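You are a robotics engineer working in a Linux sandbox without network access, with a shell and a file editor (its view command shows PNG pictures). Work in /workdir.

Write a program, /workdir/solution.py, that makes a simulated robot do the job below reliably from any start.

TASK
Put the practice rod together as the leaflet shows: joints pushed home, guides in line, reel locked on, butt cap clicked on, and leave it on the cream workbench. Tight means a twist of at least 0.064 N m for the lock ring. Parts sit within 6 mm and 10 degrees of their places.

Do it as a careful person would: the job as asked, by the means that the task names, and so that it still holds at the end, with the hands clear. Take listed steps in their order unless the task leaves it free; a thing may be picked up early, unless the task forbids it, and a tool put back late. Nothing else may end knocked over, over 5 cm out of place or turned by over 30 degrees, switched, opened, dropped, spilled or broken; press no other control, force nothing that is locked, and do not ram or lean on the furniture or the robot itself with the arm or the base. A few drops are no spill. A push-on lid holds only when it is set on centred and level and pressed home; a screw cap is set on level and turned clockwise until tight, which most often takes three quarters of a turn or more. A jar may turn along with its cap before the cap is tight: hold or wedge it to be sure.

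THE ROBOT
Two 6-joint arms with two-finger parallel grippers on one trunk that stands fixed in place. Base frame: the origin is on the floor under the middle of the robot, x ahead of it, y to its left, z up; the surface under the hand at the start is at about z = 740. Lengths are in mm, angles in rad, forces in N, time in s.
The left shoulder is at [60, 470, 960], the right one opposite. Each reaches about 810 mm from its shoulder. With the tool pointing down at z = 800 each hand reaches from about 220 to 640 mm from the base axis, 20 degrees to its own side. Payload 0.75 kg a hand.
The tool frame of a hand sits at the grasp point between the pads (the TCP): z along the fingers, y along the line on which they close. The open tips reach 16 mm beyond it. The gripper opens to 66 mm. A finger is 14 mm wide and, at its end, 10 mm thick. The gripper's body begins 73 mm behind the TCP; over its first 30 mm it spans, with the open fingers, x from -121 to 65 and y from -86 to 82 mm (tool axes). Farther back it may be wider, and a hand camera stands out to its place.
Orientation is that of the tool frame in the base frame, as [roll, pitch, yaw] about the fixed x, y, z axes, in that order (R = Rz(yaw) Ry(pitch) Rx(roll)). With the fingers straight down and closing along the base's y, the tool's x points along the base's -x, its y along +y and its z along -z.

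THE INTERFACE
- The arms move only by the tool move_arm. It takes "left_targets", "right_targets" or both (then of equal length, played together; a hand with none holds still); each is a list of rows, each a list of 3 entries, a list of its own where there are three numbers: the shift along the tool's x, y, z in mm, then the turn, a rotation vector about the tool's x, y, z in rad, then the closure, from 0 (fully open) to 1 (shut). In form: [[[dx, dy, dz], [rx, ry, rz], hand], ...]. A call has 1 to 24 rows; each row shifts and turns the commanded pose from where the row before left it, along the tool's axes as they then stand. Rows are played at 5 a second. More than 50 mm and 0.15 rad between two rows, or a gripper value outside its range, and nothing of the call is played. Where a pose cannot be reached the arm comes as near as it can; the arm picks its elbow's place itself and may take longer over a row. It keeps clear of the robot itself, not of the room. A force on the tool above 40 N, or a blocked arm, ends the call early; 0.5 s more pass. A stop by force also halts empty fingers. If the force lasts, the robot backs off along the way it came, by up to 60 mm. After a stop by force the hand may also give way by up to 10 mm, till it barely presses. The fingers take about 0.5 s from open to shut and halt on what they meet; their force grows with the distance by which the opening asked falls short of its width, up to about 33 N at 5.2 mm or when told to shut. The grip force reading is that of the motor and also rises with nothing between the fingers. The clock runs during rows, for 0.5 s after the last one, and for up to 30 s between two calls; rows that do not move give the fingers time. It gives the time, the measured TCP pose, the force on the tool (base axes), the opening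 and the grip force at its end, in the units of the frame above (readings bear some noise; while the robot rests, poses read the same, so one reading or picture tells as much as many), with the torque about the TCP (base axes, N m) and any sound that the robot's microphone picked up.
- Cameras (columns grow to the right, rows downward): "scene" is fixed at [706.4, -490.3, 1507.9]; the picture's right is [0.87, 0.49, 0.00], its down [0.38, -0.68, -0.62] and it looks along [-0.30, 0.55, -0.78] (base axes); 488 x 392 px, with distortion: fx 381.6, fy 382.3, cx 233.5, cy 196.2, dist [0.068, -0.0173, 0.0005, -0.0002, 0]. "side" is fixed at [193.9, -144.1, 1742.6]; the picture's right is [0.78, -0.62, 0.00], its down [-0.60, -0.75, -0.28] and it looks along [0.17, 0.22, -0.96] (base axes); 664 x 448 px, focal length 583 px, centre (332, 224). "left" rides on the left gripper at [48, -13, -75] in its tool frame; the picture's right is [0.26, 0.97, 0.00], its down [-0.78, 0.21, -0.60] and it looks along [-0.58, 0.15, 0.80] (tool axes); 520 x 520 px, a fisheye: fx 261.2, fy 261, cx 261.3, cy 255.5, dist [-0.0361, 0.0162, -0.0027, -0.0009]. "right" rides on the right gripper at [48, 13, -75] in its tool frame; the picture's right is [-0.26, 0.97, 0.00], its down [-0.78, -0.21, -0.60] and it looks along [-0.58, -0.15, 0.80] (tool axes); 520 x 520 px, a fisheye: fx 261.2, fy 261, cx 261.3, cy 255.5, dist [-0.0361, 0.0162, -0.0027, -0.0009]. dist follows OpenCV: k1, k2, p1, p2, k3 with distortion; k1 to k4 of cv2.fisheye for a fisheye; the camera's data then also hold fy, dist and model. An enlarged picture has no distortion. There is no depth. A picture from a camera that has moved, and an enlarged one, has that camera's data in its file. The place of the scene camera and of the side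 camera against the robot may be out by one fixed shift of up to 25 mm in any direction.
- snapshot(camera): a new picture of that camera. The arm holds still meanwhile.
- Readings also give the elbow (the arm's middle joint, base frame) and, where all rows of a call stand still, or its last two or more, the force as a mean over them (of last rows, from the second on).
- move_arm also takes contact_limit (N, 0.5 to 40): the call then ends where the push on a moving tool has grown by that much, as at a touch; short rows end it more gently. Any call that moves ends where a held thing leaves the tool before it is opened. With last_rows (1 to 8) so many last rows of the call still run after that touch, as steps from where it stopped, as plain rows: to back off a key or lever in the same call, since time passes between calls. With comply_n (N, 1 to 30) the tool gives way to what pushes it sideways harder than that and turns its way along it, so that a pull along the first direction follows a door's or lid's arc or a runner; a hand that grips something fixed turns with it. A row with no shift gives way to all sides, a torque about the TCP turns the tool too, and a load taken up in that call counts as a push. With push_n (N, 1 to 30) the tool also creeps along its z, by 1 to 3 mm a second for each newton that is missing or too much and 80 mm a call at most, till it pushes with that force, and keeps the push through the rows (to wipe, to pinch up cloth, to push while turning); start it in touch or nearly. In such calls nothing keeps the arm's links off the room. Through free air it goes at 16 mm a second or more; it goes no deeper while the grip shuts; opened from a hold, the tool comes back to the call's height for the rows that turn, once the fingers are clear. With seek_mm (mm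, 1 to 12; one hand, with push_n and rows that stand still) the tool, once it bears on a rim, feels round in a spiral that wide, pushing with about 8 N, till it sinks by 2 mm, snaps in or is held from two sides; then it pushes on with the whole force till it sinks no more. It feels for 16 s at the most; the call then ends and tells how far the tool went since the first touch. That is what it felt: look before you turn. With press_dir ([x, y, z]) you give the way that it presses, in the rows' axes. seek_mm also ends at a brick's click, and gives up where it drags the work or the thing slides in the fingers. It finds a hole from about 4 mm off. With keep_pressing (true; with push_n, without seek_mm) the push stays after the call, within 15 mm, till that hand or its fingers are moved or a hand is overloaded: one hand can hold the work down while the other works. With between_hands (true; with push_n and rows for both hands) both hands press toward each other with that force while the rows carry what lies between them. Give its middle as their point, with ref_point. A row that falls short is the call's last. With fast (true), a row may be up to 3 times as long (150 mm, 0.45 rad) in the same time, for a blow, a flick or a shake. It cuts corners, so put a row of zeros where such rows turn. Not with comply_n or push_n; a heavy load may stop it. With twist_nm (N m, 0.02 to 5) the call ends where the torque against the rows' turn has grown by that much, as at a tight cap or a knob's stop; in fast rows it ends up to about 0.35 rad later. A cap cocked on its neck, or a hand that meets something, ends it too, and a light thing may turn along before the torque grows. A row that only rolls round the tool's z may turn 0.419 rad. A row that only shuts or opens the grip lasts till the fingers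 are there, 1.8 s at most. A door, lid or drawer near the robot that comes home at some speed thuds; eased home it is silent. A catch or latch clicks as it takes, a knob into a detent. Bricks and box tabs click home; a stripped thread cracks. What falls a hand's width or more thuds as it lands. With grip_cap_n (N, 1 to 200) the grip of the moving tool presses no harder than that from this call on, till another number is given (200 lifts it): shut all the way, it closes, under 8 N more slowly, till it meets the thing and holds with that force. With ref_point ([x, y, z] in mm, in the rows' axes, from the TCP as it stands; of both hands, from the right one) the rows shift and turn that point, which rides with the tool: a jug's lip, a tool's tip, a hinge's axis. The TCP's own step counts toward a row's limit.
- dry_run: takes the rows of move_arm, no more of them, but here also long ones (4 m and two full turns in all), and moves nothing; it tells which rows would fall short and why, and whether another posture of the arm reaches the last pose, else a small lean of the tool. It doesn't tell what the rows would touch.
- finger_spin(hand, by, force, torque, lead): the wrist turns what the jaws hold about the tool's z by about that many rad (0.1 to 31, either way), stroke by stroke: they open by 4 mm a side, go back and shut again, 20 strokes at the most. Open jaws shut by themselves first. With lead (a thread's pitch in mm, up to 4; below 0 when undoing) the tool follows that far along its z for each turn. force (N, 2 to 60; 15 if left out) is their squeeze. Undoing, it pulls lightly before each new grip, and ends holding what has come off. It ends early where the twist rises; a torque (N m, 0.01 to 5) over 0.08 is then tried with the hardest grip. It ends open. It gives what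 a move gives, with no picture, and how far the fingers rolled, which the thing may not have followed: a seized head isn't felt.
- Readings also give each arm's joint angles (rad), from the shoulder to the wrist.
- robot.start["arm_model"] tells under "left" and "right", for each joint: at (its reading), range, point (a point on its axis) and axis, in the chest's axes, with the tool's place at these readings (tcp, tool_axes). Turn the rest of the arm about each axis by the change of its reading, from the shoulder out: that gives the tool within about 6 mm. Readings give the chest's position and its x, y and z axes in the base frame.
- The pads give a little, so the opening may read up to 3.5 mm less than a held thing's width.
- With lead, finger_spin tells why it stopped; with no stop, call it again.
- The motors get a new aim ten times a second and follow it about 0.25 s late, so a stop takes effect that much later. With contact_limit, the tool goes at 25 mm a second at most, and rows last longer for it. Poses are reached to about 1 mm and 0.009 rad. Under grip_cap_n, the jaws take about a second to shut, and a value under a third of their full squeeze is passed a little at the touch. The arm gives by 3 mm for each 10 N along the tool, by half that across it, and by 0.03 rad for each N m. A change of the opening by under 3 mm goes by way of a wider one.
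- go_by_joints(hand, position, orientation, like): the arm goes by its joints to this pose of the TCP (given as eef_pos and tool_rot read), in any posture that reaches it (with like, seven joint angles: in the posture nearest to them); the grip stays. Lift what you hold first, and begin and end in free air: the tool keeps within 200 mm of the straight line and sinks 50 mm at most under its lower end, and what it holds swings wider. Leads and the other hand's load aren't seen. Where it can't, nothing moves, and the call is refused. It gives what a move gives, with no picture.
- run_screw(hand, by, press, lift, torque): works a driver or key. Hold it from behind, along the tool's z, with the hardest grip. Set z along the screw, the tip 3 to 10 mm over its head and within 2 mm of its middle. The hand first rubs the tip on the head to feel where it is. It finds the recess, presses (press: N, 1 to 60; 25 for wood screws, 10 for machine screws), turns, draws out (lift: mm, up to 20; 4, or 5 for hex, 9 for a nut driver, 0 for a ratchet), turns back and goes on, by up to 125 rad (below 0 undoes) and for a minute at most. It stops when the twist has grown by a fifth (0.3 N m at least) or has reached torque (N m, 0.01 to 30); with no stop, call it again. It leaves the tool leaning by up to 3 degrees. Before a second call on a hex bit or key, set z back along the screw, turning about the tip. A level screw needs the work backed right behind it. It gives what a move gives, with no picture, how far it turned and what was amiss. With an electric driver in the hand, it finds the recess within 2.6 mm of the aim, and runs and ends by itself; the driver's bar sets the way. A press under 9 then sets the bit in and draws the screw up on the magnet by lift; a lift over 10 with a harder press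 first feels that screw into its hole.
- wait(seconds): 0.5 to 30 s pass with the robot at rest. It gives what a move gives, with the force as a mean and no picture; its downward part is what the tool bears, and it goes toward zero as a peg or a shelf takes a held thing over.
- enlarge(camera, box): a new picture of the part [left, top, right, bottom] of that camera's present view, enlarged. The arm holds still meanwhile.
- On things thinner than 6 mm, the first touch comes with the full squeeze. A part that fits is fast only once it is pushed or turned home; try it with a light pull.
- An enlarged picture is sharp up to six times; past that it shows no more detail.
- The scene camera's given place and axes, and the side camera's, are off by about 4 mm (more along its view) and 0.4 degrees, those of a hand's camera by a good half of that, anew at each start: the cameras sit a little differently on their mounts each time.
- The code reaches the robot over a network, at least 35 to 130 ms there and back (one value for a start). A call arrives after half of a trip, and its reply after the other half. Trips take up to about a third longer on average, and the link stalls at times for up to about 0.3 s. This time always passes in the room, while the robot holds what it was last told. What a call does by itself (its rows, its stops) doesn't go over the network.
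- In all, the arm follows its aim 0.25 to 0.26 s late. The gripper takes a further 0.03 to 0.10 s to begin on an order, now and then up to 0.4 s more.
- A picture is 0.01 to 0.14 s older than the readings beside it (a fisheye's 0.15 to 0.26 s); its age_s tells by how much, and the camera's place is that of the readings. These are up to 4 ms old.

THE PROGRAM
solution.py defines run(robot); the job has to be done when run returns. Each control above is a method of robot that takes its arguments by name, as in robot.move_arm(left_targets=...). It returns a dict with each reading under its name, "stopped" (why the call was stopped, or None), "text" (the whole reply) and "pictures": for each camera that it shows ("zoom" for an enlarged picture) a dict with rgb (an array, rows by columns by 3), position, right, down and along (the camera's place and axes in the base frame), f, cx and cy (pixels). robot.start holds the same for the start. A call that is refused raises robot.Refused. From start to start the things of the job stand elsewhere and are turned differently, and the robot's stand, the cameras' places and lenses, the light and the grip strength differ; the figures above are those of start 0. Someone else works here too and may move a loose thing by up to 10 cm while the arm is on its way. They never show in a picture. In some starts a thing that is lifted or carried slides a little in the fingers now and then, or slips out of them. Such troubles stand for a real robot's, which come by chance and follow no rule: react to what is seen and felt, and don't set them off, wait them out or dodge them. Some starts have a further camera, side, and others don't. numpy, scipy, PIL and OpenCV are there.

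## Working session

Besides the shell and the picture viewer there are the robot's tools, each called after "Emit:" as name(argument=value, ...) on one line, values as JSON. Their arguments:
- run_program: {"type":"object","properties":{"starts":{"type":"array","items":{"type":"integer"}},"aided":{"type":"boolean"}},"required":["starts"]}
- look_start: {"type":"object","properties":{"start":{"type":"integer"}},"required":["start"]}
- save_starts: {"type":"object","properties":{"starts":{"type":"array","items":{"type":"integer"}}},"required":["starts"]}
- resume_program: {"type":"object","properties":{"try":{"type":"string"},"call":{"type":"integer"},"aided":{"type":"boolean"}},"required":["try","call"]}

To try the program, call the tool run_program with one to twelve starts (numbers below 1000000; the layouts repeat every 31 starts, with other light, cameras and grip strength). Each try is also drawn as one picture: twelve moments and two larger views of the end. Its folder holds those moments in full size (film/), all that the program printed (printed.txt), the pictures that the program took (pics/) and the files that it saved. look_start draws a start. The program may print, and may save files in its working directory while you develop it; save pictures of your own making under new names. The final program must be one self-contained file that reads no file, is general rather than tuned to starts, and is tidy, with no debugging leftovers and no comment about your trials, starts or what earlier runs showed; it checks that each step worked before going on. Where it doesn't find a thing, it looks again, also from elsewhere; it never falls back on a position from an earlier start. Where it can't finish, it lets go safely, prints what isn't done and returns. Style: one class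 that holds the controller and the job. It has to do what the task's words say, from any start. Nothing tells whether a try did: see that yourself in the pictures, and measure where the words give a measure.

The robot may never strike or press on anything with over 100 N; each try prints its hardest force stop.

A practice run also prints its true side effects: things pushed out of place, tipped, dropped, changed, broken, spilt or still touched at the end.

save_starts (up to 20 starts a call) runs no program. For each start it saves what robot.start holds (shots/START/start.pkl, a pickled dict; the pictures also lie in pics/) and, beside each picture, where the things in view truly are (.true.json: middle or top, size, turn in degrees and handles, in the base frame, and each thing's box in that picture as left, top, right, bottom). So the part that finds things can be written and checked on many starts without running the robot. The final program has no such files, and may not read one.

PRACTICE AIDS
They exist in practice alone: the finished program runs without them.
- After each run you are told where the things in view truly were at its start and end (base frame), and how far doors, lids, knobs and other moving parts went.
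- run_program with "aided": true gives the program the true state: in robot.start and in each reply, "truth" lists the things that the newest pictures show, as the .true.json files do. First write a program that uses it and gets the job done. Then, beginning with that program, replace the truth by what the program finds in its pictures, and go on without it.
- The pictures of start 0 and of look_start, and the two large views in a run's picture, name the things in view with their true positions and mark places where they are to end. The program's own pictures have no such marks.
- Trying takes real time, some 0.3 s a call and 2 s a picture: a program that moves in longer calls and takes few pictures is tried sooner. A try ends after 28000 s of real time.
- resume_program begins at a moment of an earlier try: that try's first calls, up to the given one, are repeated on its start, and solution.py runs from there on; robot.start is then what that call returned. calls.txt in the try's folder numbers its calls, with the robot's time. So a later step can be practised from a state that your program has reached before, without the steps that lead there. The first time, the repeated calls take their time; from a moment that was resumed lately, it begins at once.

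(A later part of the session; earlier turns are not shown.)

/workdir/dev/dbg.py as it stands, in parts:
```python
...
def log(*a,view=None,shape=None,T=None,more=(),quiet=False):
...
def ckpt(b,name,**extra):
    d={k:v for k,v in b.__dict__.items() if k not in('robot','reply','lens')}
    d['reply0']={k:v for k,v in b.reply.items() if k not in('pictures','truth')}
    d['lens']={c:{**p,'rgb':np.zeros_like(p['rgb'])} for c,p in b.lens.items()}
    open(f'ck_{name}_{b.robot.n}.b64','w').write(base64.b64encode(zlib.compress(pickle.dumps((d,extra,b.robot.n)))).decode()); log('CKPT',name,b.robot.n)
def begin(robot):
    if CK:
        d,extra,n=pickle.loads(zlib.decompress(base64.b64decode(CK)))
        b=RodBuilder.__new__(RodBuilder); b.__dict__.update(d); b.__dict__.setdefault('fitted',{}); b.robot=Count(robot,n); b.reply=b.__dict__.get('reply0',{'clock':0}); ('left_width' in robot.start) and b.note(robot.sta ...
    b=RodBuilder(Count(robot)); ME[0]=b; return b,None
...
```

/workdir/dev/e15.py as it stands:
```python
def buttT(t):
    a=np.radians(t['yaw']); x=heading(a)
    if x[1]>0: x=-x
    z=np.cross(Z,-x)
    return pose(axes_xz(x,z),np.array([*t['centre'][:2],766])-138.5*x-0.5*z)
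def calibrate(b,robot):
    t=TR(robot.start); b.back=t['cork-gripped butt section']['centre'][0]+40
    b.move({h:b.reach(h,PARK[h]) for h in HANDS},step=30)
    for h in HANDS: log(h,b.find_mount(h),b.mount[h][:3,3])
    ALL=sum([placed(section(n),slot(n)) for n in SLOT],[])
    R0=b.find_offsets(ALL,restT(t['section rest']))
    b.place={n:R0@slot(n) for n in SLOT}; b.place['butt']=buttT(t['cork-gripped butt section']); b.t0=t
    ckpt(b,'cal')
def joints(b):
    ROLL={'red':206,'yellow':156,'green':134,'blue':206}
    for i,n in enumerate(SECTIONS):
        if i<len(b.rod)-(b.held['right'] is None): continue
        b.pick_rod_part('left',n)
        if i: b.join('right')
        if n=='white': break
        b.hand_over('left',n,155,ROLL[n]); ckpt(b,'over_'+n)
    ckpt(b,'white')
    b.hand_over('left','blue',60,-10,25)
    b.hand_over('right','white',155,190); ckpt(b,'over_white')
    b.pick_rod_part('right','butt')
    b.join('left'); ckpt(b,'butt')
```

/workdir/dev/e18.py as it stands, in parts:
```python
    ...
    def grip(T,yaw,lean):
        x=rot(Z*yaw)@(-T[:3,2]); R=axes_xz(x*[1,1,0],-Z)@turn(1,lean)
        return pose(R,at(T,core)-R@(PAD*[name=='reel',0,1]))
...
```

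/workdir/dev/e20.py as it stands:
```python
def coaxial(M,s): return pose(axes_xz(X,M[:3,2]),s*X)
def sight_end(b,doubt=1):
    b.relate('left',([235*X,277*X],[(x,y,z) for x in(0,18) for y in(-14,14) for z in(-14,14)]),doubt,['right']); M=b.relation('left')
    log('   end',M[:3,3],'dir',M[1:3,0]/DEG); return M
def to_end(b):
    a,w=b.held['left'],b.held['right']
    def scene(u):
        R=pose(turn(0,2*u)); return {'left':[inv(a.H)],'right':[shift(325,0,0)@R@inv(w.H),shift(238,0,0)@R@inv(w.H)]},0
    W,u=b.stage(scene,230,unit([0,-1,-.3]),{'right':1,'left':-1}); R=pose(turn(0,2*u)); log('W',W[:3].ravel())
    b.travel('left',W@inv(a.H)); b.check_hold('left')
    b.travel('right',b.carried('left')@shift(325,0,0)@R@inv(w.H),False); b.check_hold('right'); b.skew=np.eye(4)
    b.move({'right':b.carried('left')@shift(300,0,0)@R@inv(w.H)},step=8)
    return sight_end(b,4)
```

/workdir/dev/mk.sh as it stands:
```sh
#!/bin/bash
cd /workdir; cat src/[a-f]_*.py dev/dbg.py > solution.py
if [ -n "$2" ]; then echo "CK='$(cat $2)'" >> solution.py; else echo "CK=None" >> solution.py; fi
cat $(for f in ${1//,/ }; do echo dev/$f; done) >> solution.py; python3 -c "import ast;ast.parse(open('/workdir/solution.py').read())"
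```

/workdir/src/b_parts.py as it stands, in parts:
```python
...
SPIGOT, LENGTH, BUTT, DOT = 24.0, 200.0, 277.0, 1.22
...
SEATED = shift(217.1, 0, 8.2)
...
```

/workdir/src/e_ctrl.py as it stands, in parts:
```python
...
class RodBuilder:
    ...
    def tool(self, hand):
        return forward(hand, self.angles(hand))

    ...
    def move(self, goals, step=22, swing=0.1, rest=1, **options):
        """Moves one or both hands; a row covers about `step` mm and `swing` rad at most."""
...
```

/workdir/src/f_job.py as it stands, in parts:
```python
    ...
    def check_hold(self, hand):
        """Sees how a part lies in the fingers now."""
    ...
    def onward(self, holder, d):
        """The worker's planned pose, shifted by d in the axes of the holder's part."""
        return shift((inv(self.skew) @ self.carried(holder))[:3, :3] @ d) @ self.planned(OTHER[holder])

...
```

View /workdir/v/s1.png

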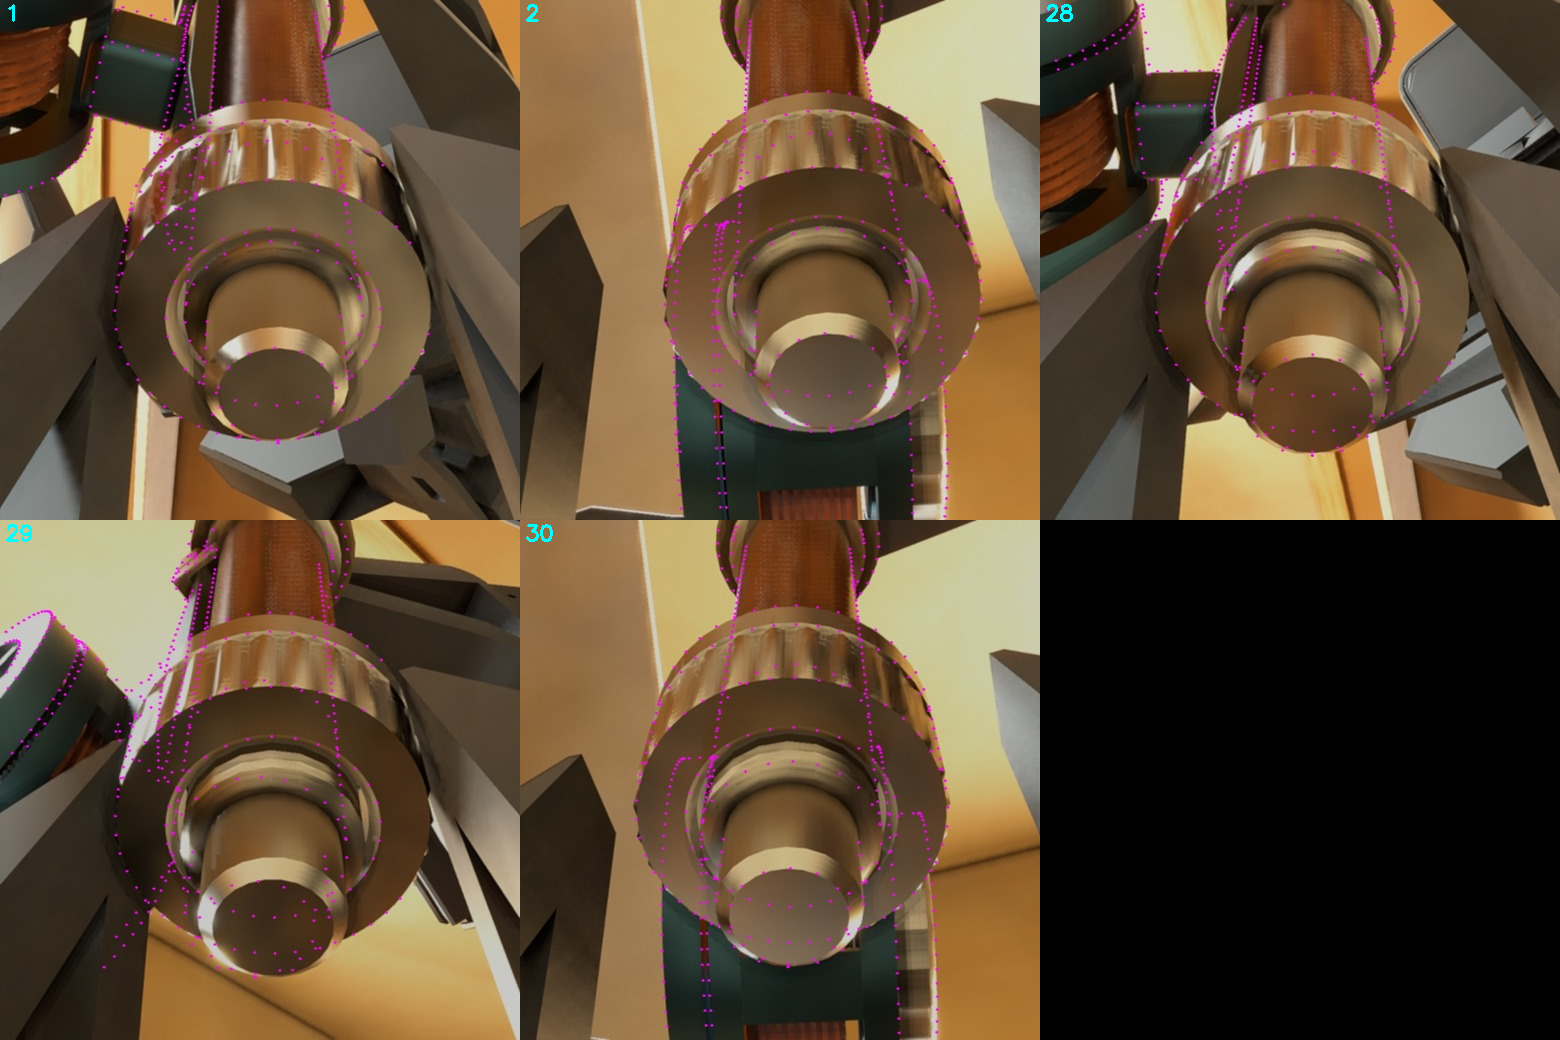

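```bash
cd /workdir; cat > dev/e21.py <<'EOF'
def roll(b,to,**k):
    q=b.plan['right'].copy(); q[5]=to; st=b.move({'right':q},swing=.13,**k); r=b.reply
    log('roll',to,b.joints['right'][5]+b.offset['right'][5],st,'lag',(b.aim['right']-b.joints['right'])[5]*1e3,'Mz %.3f'%(np.array(r['right_moment'])@b.tool('right')[:3,2]),'left M %.3f'%(np.array(r['left_moment'])@b.tool('right')[:3,2]),'w',r['right_width'],r['right_grasp_force']); return st
def main(robot):
    b,k=begin(robot); b.fitted['reel']=SEATED
    for s in range(9):
      st=roll(b,2.8,twist_nm=.12)
      try: sight_end(b,1.5)
      except Setback: log('lost')
      if st: ckpt(b,'tight'); return
      b.grip('right',42); roll(b,-2.5); M=sight_end(b,2)
      b.move({'right':b.onward('left',-1.3*X)},step=4)
      b.grip('right',0,5)
EOF
dev/mk.sh e15.py,e18.py,e20.py,e21.py runs/028_start4/ck_regrip_200.b64; head -3 runs/028_start4/calls.txt; sed -n 198,202p runs/028_start4/calls.txt | cut -c1-150
```

```text
1 4.0 s move_arm
2 4.1 s snapshot
3 4.4 s snapshot
198 302.3 s enlarge
199 304.4 s move_arm
200 304.5 s enlarge
201 306.9 s move_arm
202 307.0 s enlarge
```

Emit:
resume_program(try="028_start4", call=200, aided=true)

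```text
start 4: the program ran to its end; ended at 420 s after 39 calls; force stops 0; side effects: practice butt is still touched; practice ring is still touched; picture: runs/029_start4/film.png
truly, at the start (base frame, mm): cream workbench top [525.0, 30.0, 740.0], turned -90.0 degrees; red-banded rod section middle [401.0, 310.0, 764.0], turned -95.0 degrees; yellow-banded rod section middle [340.0, 316.0, 764.0], turned 80.0 degrees; green-banded rod section middle [467.0, 298.0, 765.0], turned -98.0 degrees; blue-banded rod section middle [370.0, 312.0, 758.0], turned -8.0 degrees; white-banded rod section middle [445.0, 301.0, 766.0], turned 83.0 degrees; cork-gripped butt section middle [551.0, -153.0, 766.0], turned -94.0 degrees; small fly reel middle [382.0, -2.0, 758.0], turned -177.0 degrees; lock ring middle [411.0, -102.0, 748.0], turned -175.0 degrees; butt cap middle [335.0, -197.0, 750.0], turned 73.0 degrees; blue small fly reel spool middle [378.0, -7.0, 775.0], turned to 0.0 degrees (shut 0.0, open 360.0); blue small fly reel drag knob middle [377.0, -6.0, 743.0], turned to 0.0 degrees (shut 0.0, open 300.0); section rest middle [404.0, 307.0, 754.0], turned -98.0 degrees; grip rest middle [552.0, -143.0, 752.0], turned -94.0 degrees
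truly, at the end (base frame, mm): cream workbench top [525.0, 30.0, 740.0], turned -90.0 degrees; red-banded rod section middle [401.0, 310.0, 764.0], turned -95.0 degrees; yellow-banded rod section middle [340.0, 316.0, 764.0], turned 80.0 degrees; green-banded rod section middle [467.0, 298.0, 765.0], turned -98.0 degrees; blue-banded rod section middle [370.0, 312.0, 758.0], turned -8.0 degrees; white-banded rod section middle [445.0, 301.0, 766.0], turned 83.0 degrees; cork-gripped butt section middle [433.0, 113.0, 997.0], turned -172.0 degrees; small fly reel middle [447.0, 26.0, 1018.0], turned -172.0 degrees; lock ring middle [445.0, 5.0, 964.0], turned -4.0 degrees; butt cap middle [335.0, -197.0, 750.0], turned 73.0 degrees; blue small fly reel drag knob middle [433.0, 22.0, 1025.0], turned to 0.0 degrees (shut 0.0, open 300.0); blue small fly reel spool middle [465.0, 24.0, 1022.0], turned to 1.1 degrees (shut 0.0, open 360.0); grip rest middle [550.0, -144.0, 752.0], turned -94.0 degrees; leaflet middle [727.0, 46.0, 873.0], turned -82.0 degrees; section rest middle [404.0, 307.0, 754.0], turned -98.0 degrees
truly, parts that move: blue small fly reel spool turns from 0 (shut) to 360 (open) degrees: 0 at the start, 0 to 0 on the way, 0 at the end; blue small fly reel drag knob turns from 0 (shut) to 300 (open) degrees: 0 at the start, 0 to 0 on the way, 0 at the end; blue small fly reel spool turns from 0 (shut) to 360 (open) degrees: 0.7 at the start, 0.7 to 0.7 on the way, 0.7 at the end; blue small fly reel drag knob turns from 0 (shut) to 300 (open) degrees: 0 at the start, 0 to 0 on the way, 0 at the end; blue small fly reel spool turns from 0 (shut) to 360 (open) degrees: 0.7 at the start, 0.7 to 0.7 on the way, 0.7 at the end; blue small fly reel drag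 knob turns from 0 (shut) to 300 (open) degrees: 0 at the start, 0 to 0 on the way, 0 at the end; blue small fly reel spool turns from 0 (shut) to 360 (open) degrees: 0.7 at the start, 0.7 to 0.7 on the way, 0.7 at the end; blue small fly reel drag knob turns from 0 (shut) to 300 (open) degrees: 0 at the start, 0 to 0 on the way, 0 at the end
```

```bash
cd /workdir; grep -E "roll|end |STOP|SOUND|CKPT" runs/029_start4/log.txt | cut -c1-150; tail -4 runs/029_start4/texts.txt
```

```text
 314.5  roll 2.80 2.81 None lag 0.25 Mz -0.062 left M 0.150 w 27.50 33.10
 314.5     end [247.78  -0.78   0.35] dir [-0.79  1.4 ]
 327.0  roll -2.50 -2.50 None lag -2.12 Mz 0.005 left M -0.004 w 41.50 0.00
 327.0     end [248.25   0.33   0.62] dir [-0.7   0.42]
 341.0  roll 2.80 2.80 None lag 12.25 Mz -0.008 left M -0.087 w 27.60 32.60
 341.0     end [244.21  -1.74   0.08] dir [-0.27  1.54]
 353.0  roll -2.50 -2.51 None lag 4.70 Mz 0.035 left M -0.048 w 42.60 0.10
 353.0     end [247.6    0.04   0.06] dir [0.11 0.97]
 369.0  roll 2.80 2.79 None lag 19.25 Mz -0.111 left M -0.120 w 27.60 32.90
 369.0     end [246.46   0.17  -0.28] dir [-1.13  1.2 ]
 381.2  roll -2.50 -2.51 None lag 7.63 Mz 0.017 left M -0.007 w 42.40 0.10
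 381.2     end [246.16   0.03   0.36] dir [0.1  0.77]
 395.0  roll 2.80 2.79 None lag 19.25 Mz -0.068 left M -0.033 w 27.90 33.20
 395.0     end [244.53  -0.32   0.18] dir [-1.09  1.29]
 407.1  roll -2.50 -2.51 None lag 14.85 Mz 0.049 left M 0.015 w 41.50 0.10
 407.1     end [245.07   0.04   0.24] dir [0.18 0.93]
 419.6  STOP stopped in row 11 (right hand): the torque grew by the amount asked; the commanded pose is now the measured one
 419.6  roll 2.80 1.72 stopped in row 11 (right hand): the torque grew by the amount asked; the commanded pose is now the measured one lag 0.00 Mz 0.1
 419.6     end [243.68  -0.44  -0.07] dir [-0.97 -0.67]
 419.6  CKPT tight 239
236 move_arm {} clock: 410.8 | right joints allow a turn about the tool's z of: [5.585, -0.524]
237 move_arm {'twist_nm': 0.12} clock: 416.3 | right joints allow a turn about the tool's z of: [2.618, -3.491]
238 move_arm {'twist_nm': 0.12} clock: 419.6 | right joints allow a turn about the tool's z of: [1.222, -4.712] | stopped in row 11 (right hand): the torque grew by the amount asked; the commanded pose is now the measured one
239 enlarge {'camera': 'right', 'box': [193.52950076974992, 170.97367427348973, 323.1999398710559, 300.6441133747957]} 3.76 times; it has an f, cx and cy of its own
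```

```bash
cd /workdir; cat > dev/e21.py <<'EOF'
def roll(b,to,**k):
    q=b.plan['right'].copy(); q[5]=to; st=b.move({'right':q},swing=.13,**k); r=b.reply
    log('roll',to,b.joints['right'][5]+b.offset['right'][5],bool(st),'lag',(b.aim['right']-b.joints['right'])[5]*1e3,'Mz %.3f'%(np.array(r['right_moment'])@b.tool('right')[:3,2]),'left M %.3f'%(np.array(r['left_moment'])@b.tool('right')[:3,2]),'w',r['right_width'],r['right_grasp_force']); return st
def main(robot):
    b,k=begin(robot); b.fitted['reel']=SEATED
    b.grip('right',42); roll(b,-2.5); M=sight_end(b,2); b.grip('right',0,5)
    for tw in (.06,.12,.12,.2,.3,.45):
      st=roll(b,min(2.8,b.plan['right'][5]+1.5),twist_nm=tw); log('tw',tw)
      b.check_hold('left')
      try: sight_end(b,1.5)
      except Setback: log('lost')
EOF
dev/mk.sh e15.py,e18.py,e20.py,e21.py runs/029_start4/ck_tight_239.b64
```

```text
(no output)
```

Emit:
resume_program(try="029_start4", call=239, aided=true)

```text
start 4: the program ran to its end; ended at 452 s after 22 calls; force stops 0; side effects: practice butt is still touched; practice ring is still touched; picture: runs/030_start4/film.png
truly, at the start (base frame, mm): cream workbench top [525.0, 30.0, 740.0], turned -90.0 degrees; red-banded rod section middle [401.0, 310.0, 764.0], turned -95.0 degrees; yellow-banded rod section middle [340.0, 316.0, 764.0], turned 80.0 degrees; green-banded rod section middle [467.0, 298.0, 765.0], turned -98.0 degrees; blue-banded rod section middle [370.0, 312.0, 758.0], turned -8.0 degrees; white-banded rod section middle [445.0, 301.0, 766.0], turned 83.0 degrees; cork-gripped butt section middle [551.0, -153.0, 766.0], turned -94.0 degrees; small fly reel middle [382.0, -2.0, 758.0], turned -177.0 degrees; lock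 ring middle [411.0, -102.0, 748.0], turned -175.0 degrees; butt cap middle [335.0, -197.0, 750.0], turned 73.0 degrees; blue small fly reel spool middle [378.0, -7.0, 775.0], turned to 0.0 degrees (shut 0.0, open 360.0); blue small fly reel drag knob middle [377.0, -6.0, 743.0], turned to 0.0 degrees (shut 0.0, open 300.0); section rest middle [404.0, 307.0, 754.0], turned -98.0 degrees; grip rest middle [552.0, -143.0, 752.0], turned -94.0 degrees
truly, at the end (base frame, mm): cream workbench top [525.0, 30.0, 740.0], turned -90.0 degrees; red-banded rod section middle [401.0, 310.0, 764.0], turned -95.0 degrees; yellow-banded rod section middle [340.0, 316.0, 764.0], turned 80.0 degrees; green-banded rod section middle [467.0, 298.0, 765.0], turned -98.0 degrees; blue-banded rod section middle [370.0, 312.0, 758.0], turned -8.0 degrees; white-banded rod section middle [445.0, 301.0, 766.0], turned 83.0 degrees; cork-gripped butt section middle [431.0, 117.0, 994.0], turned -2.0 degrees; small fly reel middle [467.0, 57.0, 936.0], turned -3.0 degrees; lock ring middle [448.0, 9.0, 962.0], turned 151.0 degrees; butt cap middle [335.0, -197.0, 750.0], turned 73.0 degrees; blue small fly reel drag knob middle [483.0, 58.0, 940.0], turned to 0.0 degrees (shut 0.0, open 300.0); blue small fly reel spool middle [458.0, 58.0, 921.0], turned to 1.2 degrees (shut 0.0, open 360.0); grip rest middle [550.0, -144.0, 752.0], turned -94.0 degrees; leaflet middle [727.0, 46.0, 873.0], turned -82.0 degrees; section rest middle [404.0, 307.0, 754.0], turned -98.0 degrees
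truly, parts that move: blue small fly reel spool turns from 0 (shut) to 360 (open) degrees: 0 at the start, 0 to 0 on the way, 0 at the end; blue small fly reel drag knob turns from 0 (shut) to 300 (open) degrees: 0 at the start, 0 to 0 on the way, 0 at the end; blue small fly reel drag knob turns from 0 (shut) to 300 (open) degrees: 0 at the start, 0 to 0 on the way, 0 at the end; blue small fly reel spool turns from 0 (shut) to 360 (open) degrees: 0.7 at the start, 0.7 to 0.7 on the way, 0.7 at the end; blue small fly reel drag knob turns from 0 (shut) to 300 (open) degrees: 0 at the start, 0 to 0 on the way, 0 at the end; blue small fly reel spool turns from 0 (shut) to 360 (open) degrees: 0.8 at the start, 0.8 to 0.8 on the way, 0.8 at the end; blue small fly reel spool turns from 0 (shut) to 360 (open) degrees: 0.8 at the start, 0.8 to 1 on the way, 1 at the end; blue small fly reel drag knob turns from 0 (shut) to 300 (open) degrees: 0 at the start, 0 to 0 on the way, 0 at the end
CRASH Setback('the butt part is not where it was')
```

```bash
cd /workdir; grep -E "roll|end |SOUND|CKPT|held|tw" runs/030_start4/log.txt | cut -c1-150; grep roll runs/029_start4/log.txt | tail -1 | cut -c130-
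```

```text
 428.2  roll -2.50 -2.67 False lag 175.85 Mz -0.035 left M -0.002 w 42.20 0.00
 428.2     end [243.89  -0.17   0.41] dir [0.28 0.88]
 431.8  roll -1.00 -2.57 True lag 0.00 Mz 0.166 left M 0.023 w 27.60 33.00
 431.8  tw 0.06
 431.8     held at [142.58  -0.84  -0.84] dir [0.96 0.   0.28] g -52.00 w 24.00
 431.8     end [243.94  -0.37   0.63] dir [0.87 0.4 ]
 434.3  roll -1.07 -2.41 True lag 0.00 Mz 0.181 left M 0.038 w 27.40 33.20
 434.3  tw 0.12
 434.3     held at [142.62  -0.08  -0.28] dir [0.96 0.   0.29] g -48.66 w 24.20
 434.3     end [244.11  -0.03   0.18] dir [0.02 1.03]
 437.8  roll -0.91 -2.04 True lag 0.00 Mz 0.109 left M 0.052 w 27.40 32.80
 437.8  tw 0.12
 437.8     held at [142.91   0.87   1.24] dir [0.96 0.   0.3 ] g -28.34 w 23.70
 437.8     end [243.67   0.03   0.58] dir [0.09 0.94]
 440.9  roll -0.54 -1.92 True lag 0.00 Mz 0.136 left M -0.035 w 27.40 33.00
 440.9  tw 0.20
 440.9     held at [142.8    0.96   1.88] dir [0.95 0.   0.3 ] g -23.03 w 23.80
 440.9     end [243.8   -0.03   0.55] dir [0.26 0.83]
 445.1  roll -0.42 -1.40 True lag 0.00 Mz 0.152 left M -0.119 w 27.40 33.00
 445.1  tw 0.30
 445.1     held at [143.19   0.91   4.36] dir [0.95 0.01 0.3 ] g -10.02 w 23.60
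 445.1     end [242.1    1.11   4.18] dir [0.46 0.65]
 451.8  roll 0.10 0.08 False lag 31.83 Mz -0.226 left M 0.193 w 27.40 32.80
 451.8  tw 0.45
d one lag 0.00 Mz 0.141 left M 0.058 w 27.20 33.10
```

```bash
cd /workdir
grep -hE "  reel|==|SOUND|slide" runs/023_start4/log.txt runs/024_start4/log.txt | grep -v "slide left" | cut -c1-140 | tail -50; grep -hE "  end|SOUND|slide" runs/026_start4/log.txt | cut -c1-140 | tail -20
```

```text
 176.0     reel [17.56 -2.26 11.82  0.01  0.12  0.2 ]
 180.3     reel [11.75  1.3   0.41  0.39 -0.09  0.59]
 184.5     reel [10.76 -0.17  0.52  0.69 -0.37 -0.39]
 187.6  slide right p [358.59 -39.98 936.26] lag [ -4.56 -30.75  -9.51   2.03  -1.34   5.47] F [4.5, 3.5, -7.7] w 60.70 33.00  
 187.6     reel [ 5.94 -0.32  0.04  0.34  0.14 -1.24]
 190.6  slide right p [360.43 -39.95 938.65] lag [ -2.62 -33.52 -14.77   1.3   -1.29   2.54] F [-3.0, -1.8, -9.3] w 60.70 33.20  
 190.6     reel [ 5.71 -0.52  0.59  1.02 -0.93 -0.97]
 193.4  slide right p [360.56 -39.87 939.75] lag [ -3.1  -40.58 -14.53   3.96  -0.93   1.4 ] F [-1.1, -0.6, -10.2] w 60.70 33.30  
 193.4     reel [ 5.8  -0.75  0.55  0.3  -1.02 -1.55]
 196.5  slide right p [360.73 -39.76 942.3 ] lag [ -3.45 -44.42 -14.72   6.73  -0.67   0.48] F [7.5, 3.6, -13.1] w 60.70 33.30  
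 196.5     reel [ 5.68 -0.87  0.98  0.96 -1.5  -1.01]
 199.7  slide right p [361.45 -40.45 944.42] lag [ -1.86 -48.13 -17.14   9.47  -0.37  -4.35] F [0.4, -0.4, -13.6] w 60.70 32.80  
 199.7     reel [ 5.66 -0.68  1.19  1.08 -2.08 -1.09]
 202.2     reel [ 5.62 -1.29  1.22  0.79 -2.12 -1.29]
 185.1     reel [ 5.66 -1.61 -0.13  0.67  0.05 -1.64]
 185.1    == contact toe [190.18  -0.71  -0.1 ]
 188.1     reel [ 5.61 -1.76  0.03  0.29 -0.18 -1.2 ]
 188.1    == (0, 0, -3) toe [190.12  -1.1   -0.06]
 190.7     reel [ 5.86 -1.37  0.2   0.27 -0.48 -0.94]
 190.7    == (0, 0, -3) toe [190.37  -0.85  -0.06]
 193.5     reel [ 5.68 -1.52  0.14  0.22 -0.32 -0.96]
 193.5    == (0, 3, 0) toe [190.18  -0.99  -0.03]
 196.6     reel [ 5.71  2.05  0.65  0.42 -1.05 -0.7 ]
 196.6    == (0, 3, 0) toe [190.22   2.43   0.07]
 200.4     reel [ 6.33  1.39  1.08  0.62 -2.51  0.46]
 200.4    == (0, -9, 0) toe [190.87   1.14  -0.29]
 203.1     reel [ 5.37  2.58  1.59  0.88 -3.25  2.36]
 203.1    == (0, -3, 0) toe [189.94   1.3   -0.2 ]
 206.3     reel [ 4.52  2.29  1.29  0.26 -3.05  2.81]
 206.3    == (0, 6, 0) toe [189.1    0.75  -0.39]
 209.3     reel [ 3.41  2.25  1.55  0.14 -3.33  2.52]
 209.3    == (-8, 0, 0) toe [187.99   0.87  -0.28]
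 212.6     reel [ 1.72  1.92  0.96  0.2  -2.54  2.25]
 212.6    == (-8, 0, 0) toe [186.28   0.69  -0.44]
 215.8     reel [ 0.88  2.1   0.32  1.84 -0.    1.03]
 215.8    == on toe [185.38   1.53   0.31]
 218.6     reel [ 1.99  1.64  0.89  0.75 -0.64 -0.22]
 218.6    == on toe [186.49   1.76   0.54]
 221.5     reel [0.96 2.17 0.35 1.43 0.12 0.98]
 221.5    == on toe [185.46   1.63   0.41]
 269.9     end [300.08  -1.56  -0.49] dir [0.38 0.95]
 273.0     end [281.32  -1.61  -0.56] dir [-0.38 -0.45]
 276.1     end [282.56  -0.99   0.23] dir [-0.47  0.07]
 279.2     end [282.38   0.19   0.52] dir [-0.1 -0.2]
 280.9     end [275.09  -0.48  -0.76] dir [-0.42 -0.16]
 282.8     end [268.31   0.26   0.47] dir [-0.94 -0.55]
 284.8     end [261.99  -0.03   0.85] dir [-0.78 -0.34]
 286.7     end [256.68  -0.59  -0.07] dir [-0.58  0.08]
 288.6     end [249.23  -0.96  -0.31] dir [-0.48 -0.11]
 290.4     end [249.4   -0.92  -0.29] dir [-0.31 -0.07]
```

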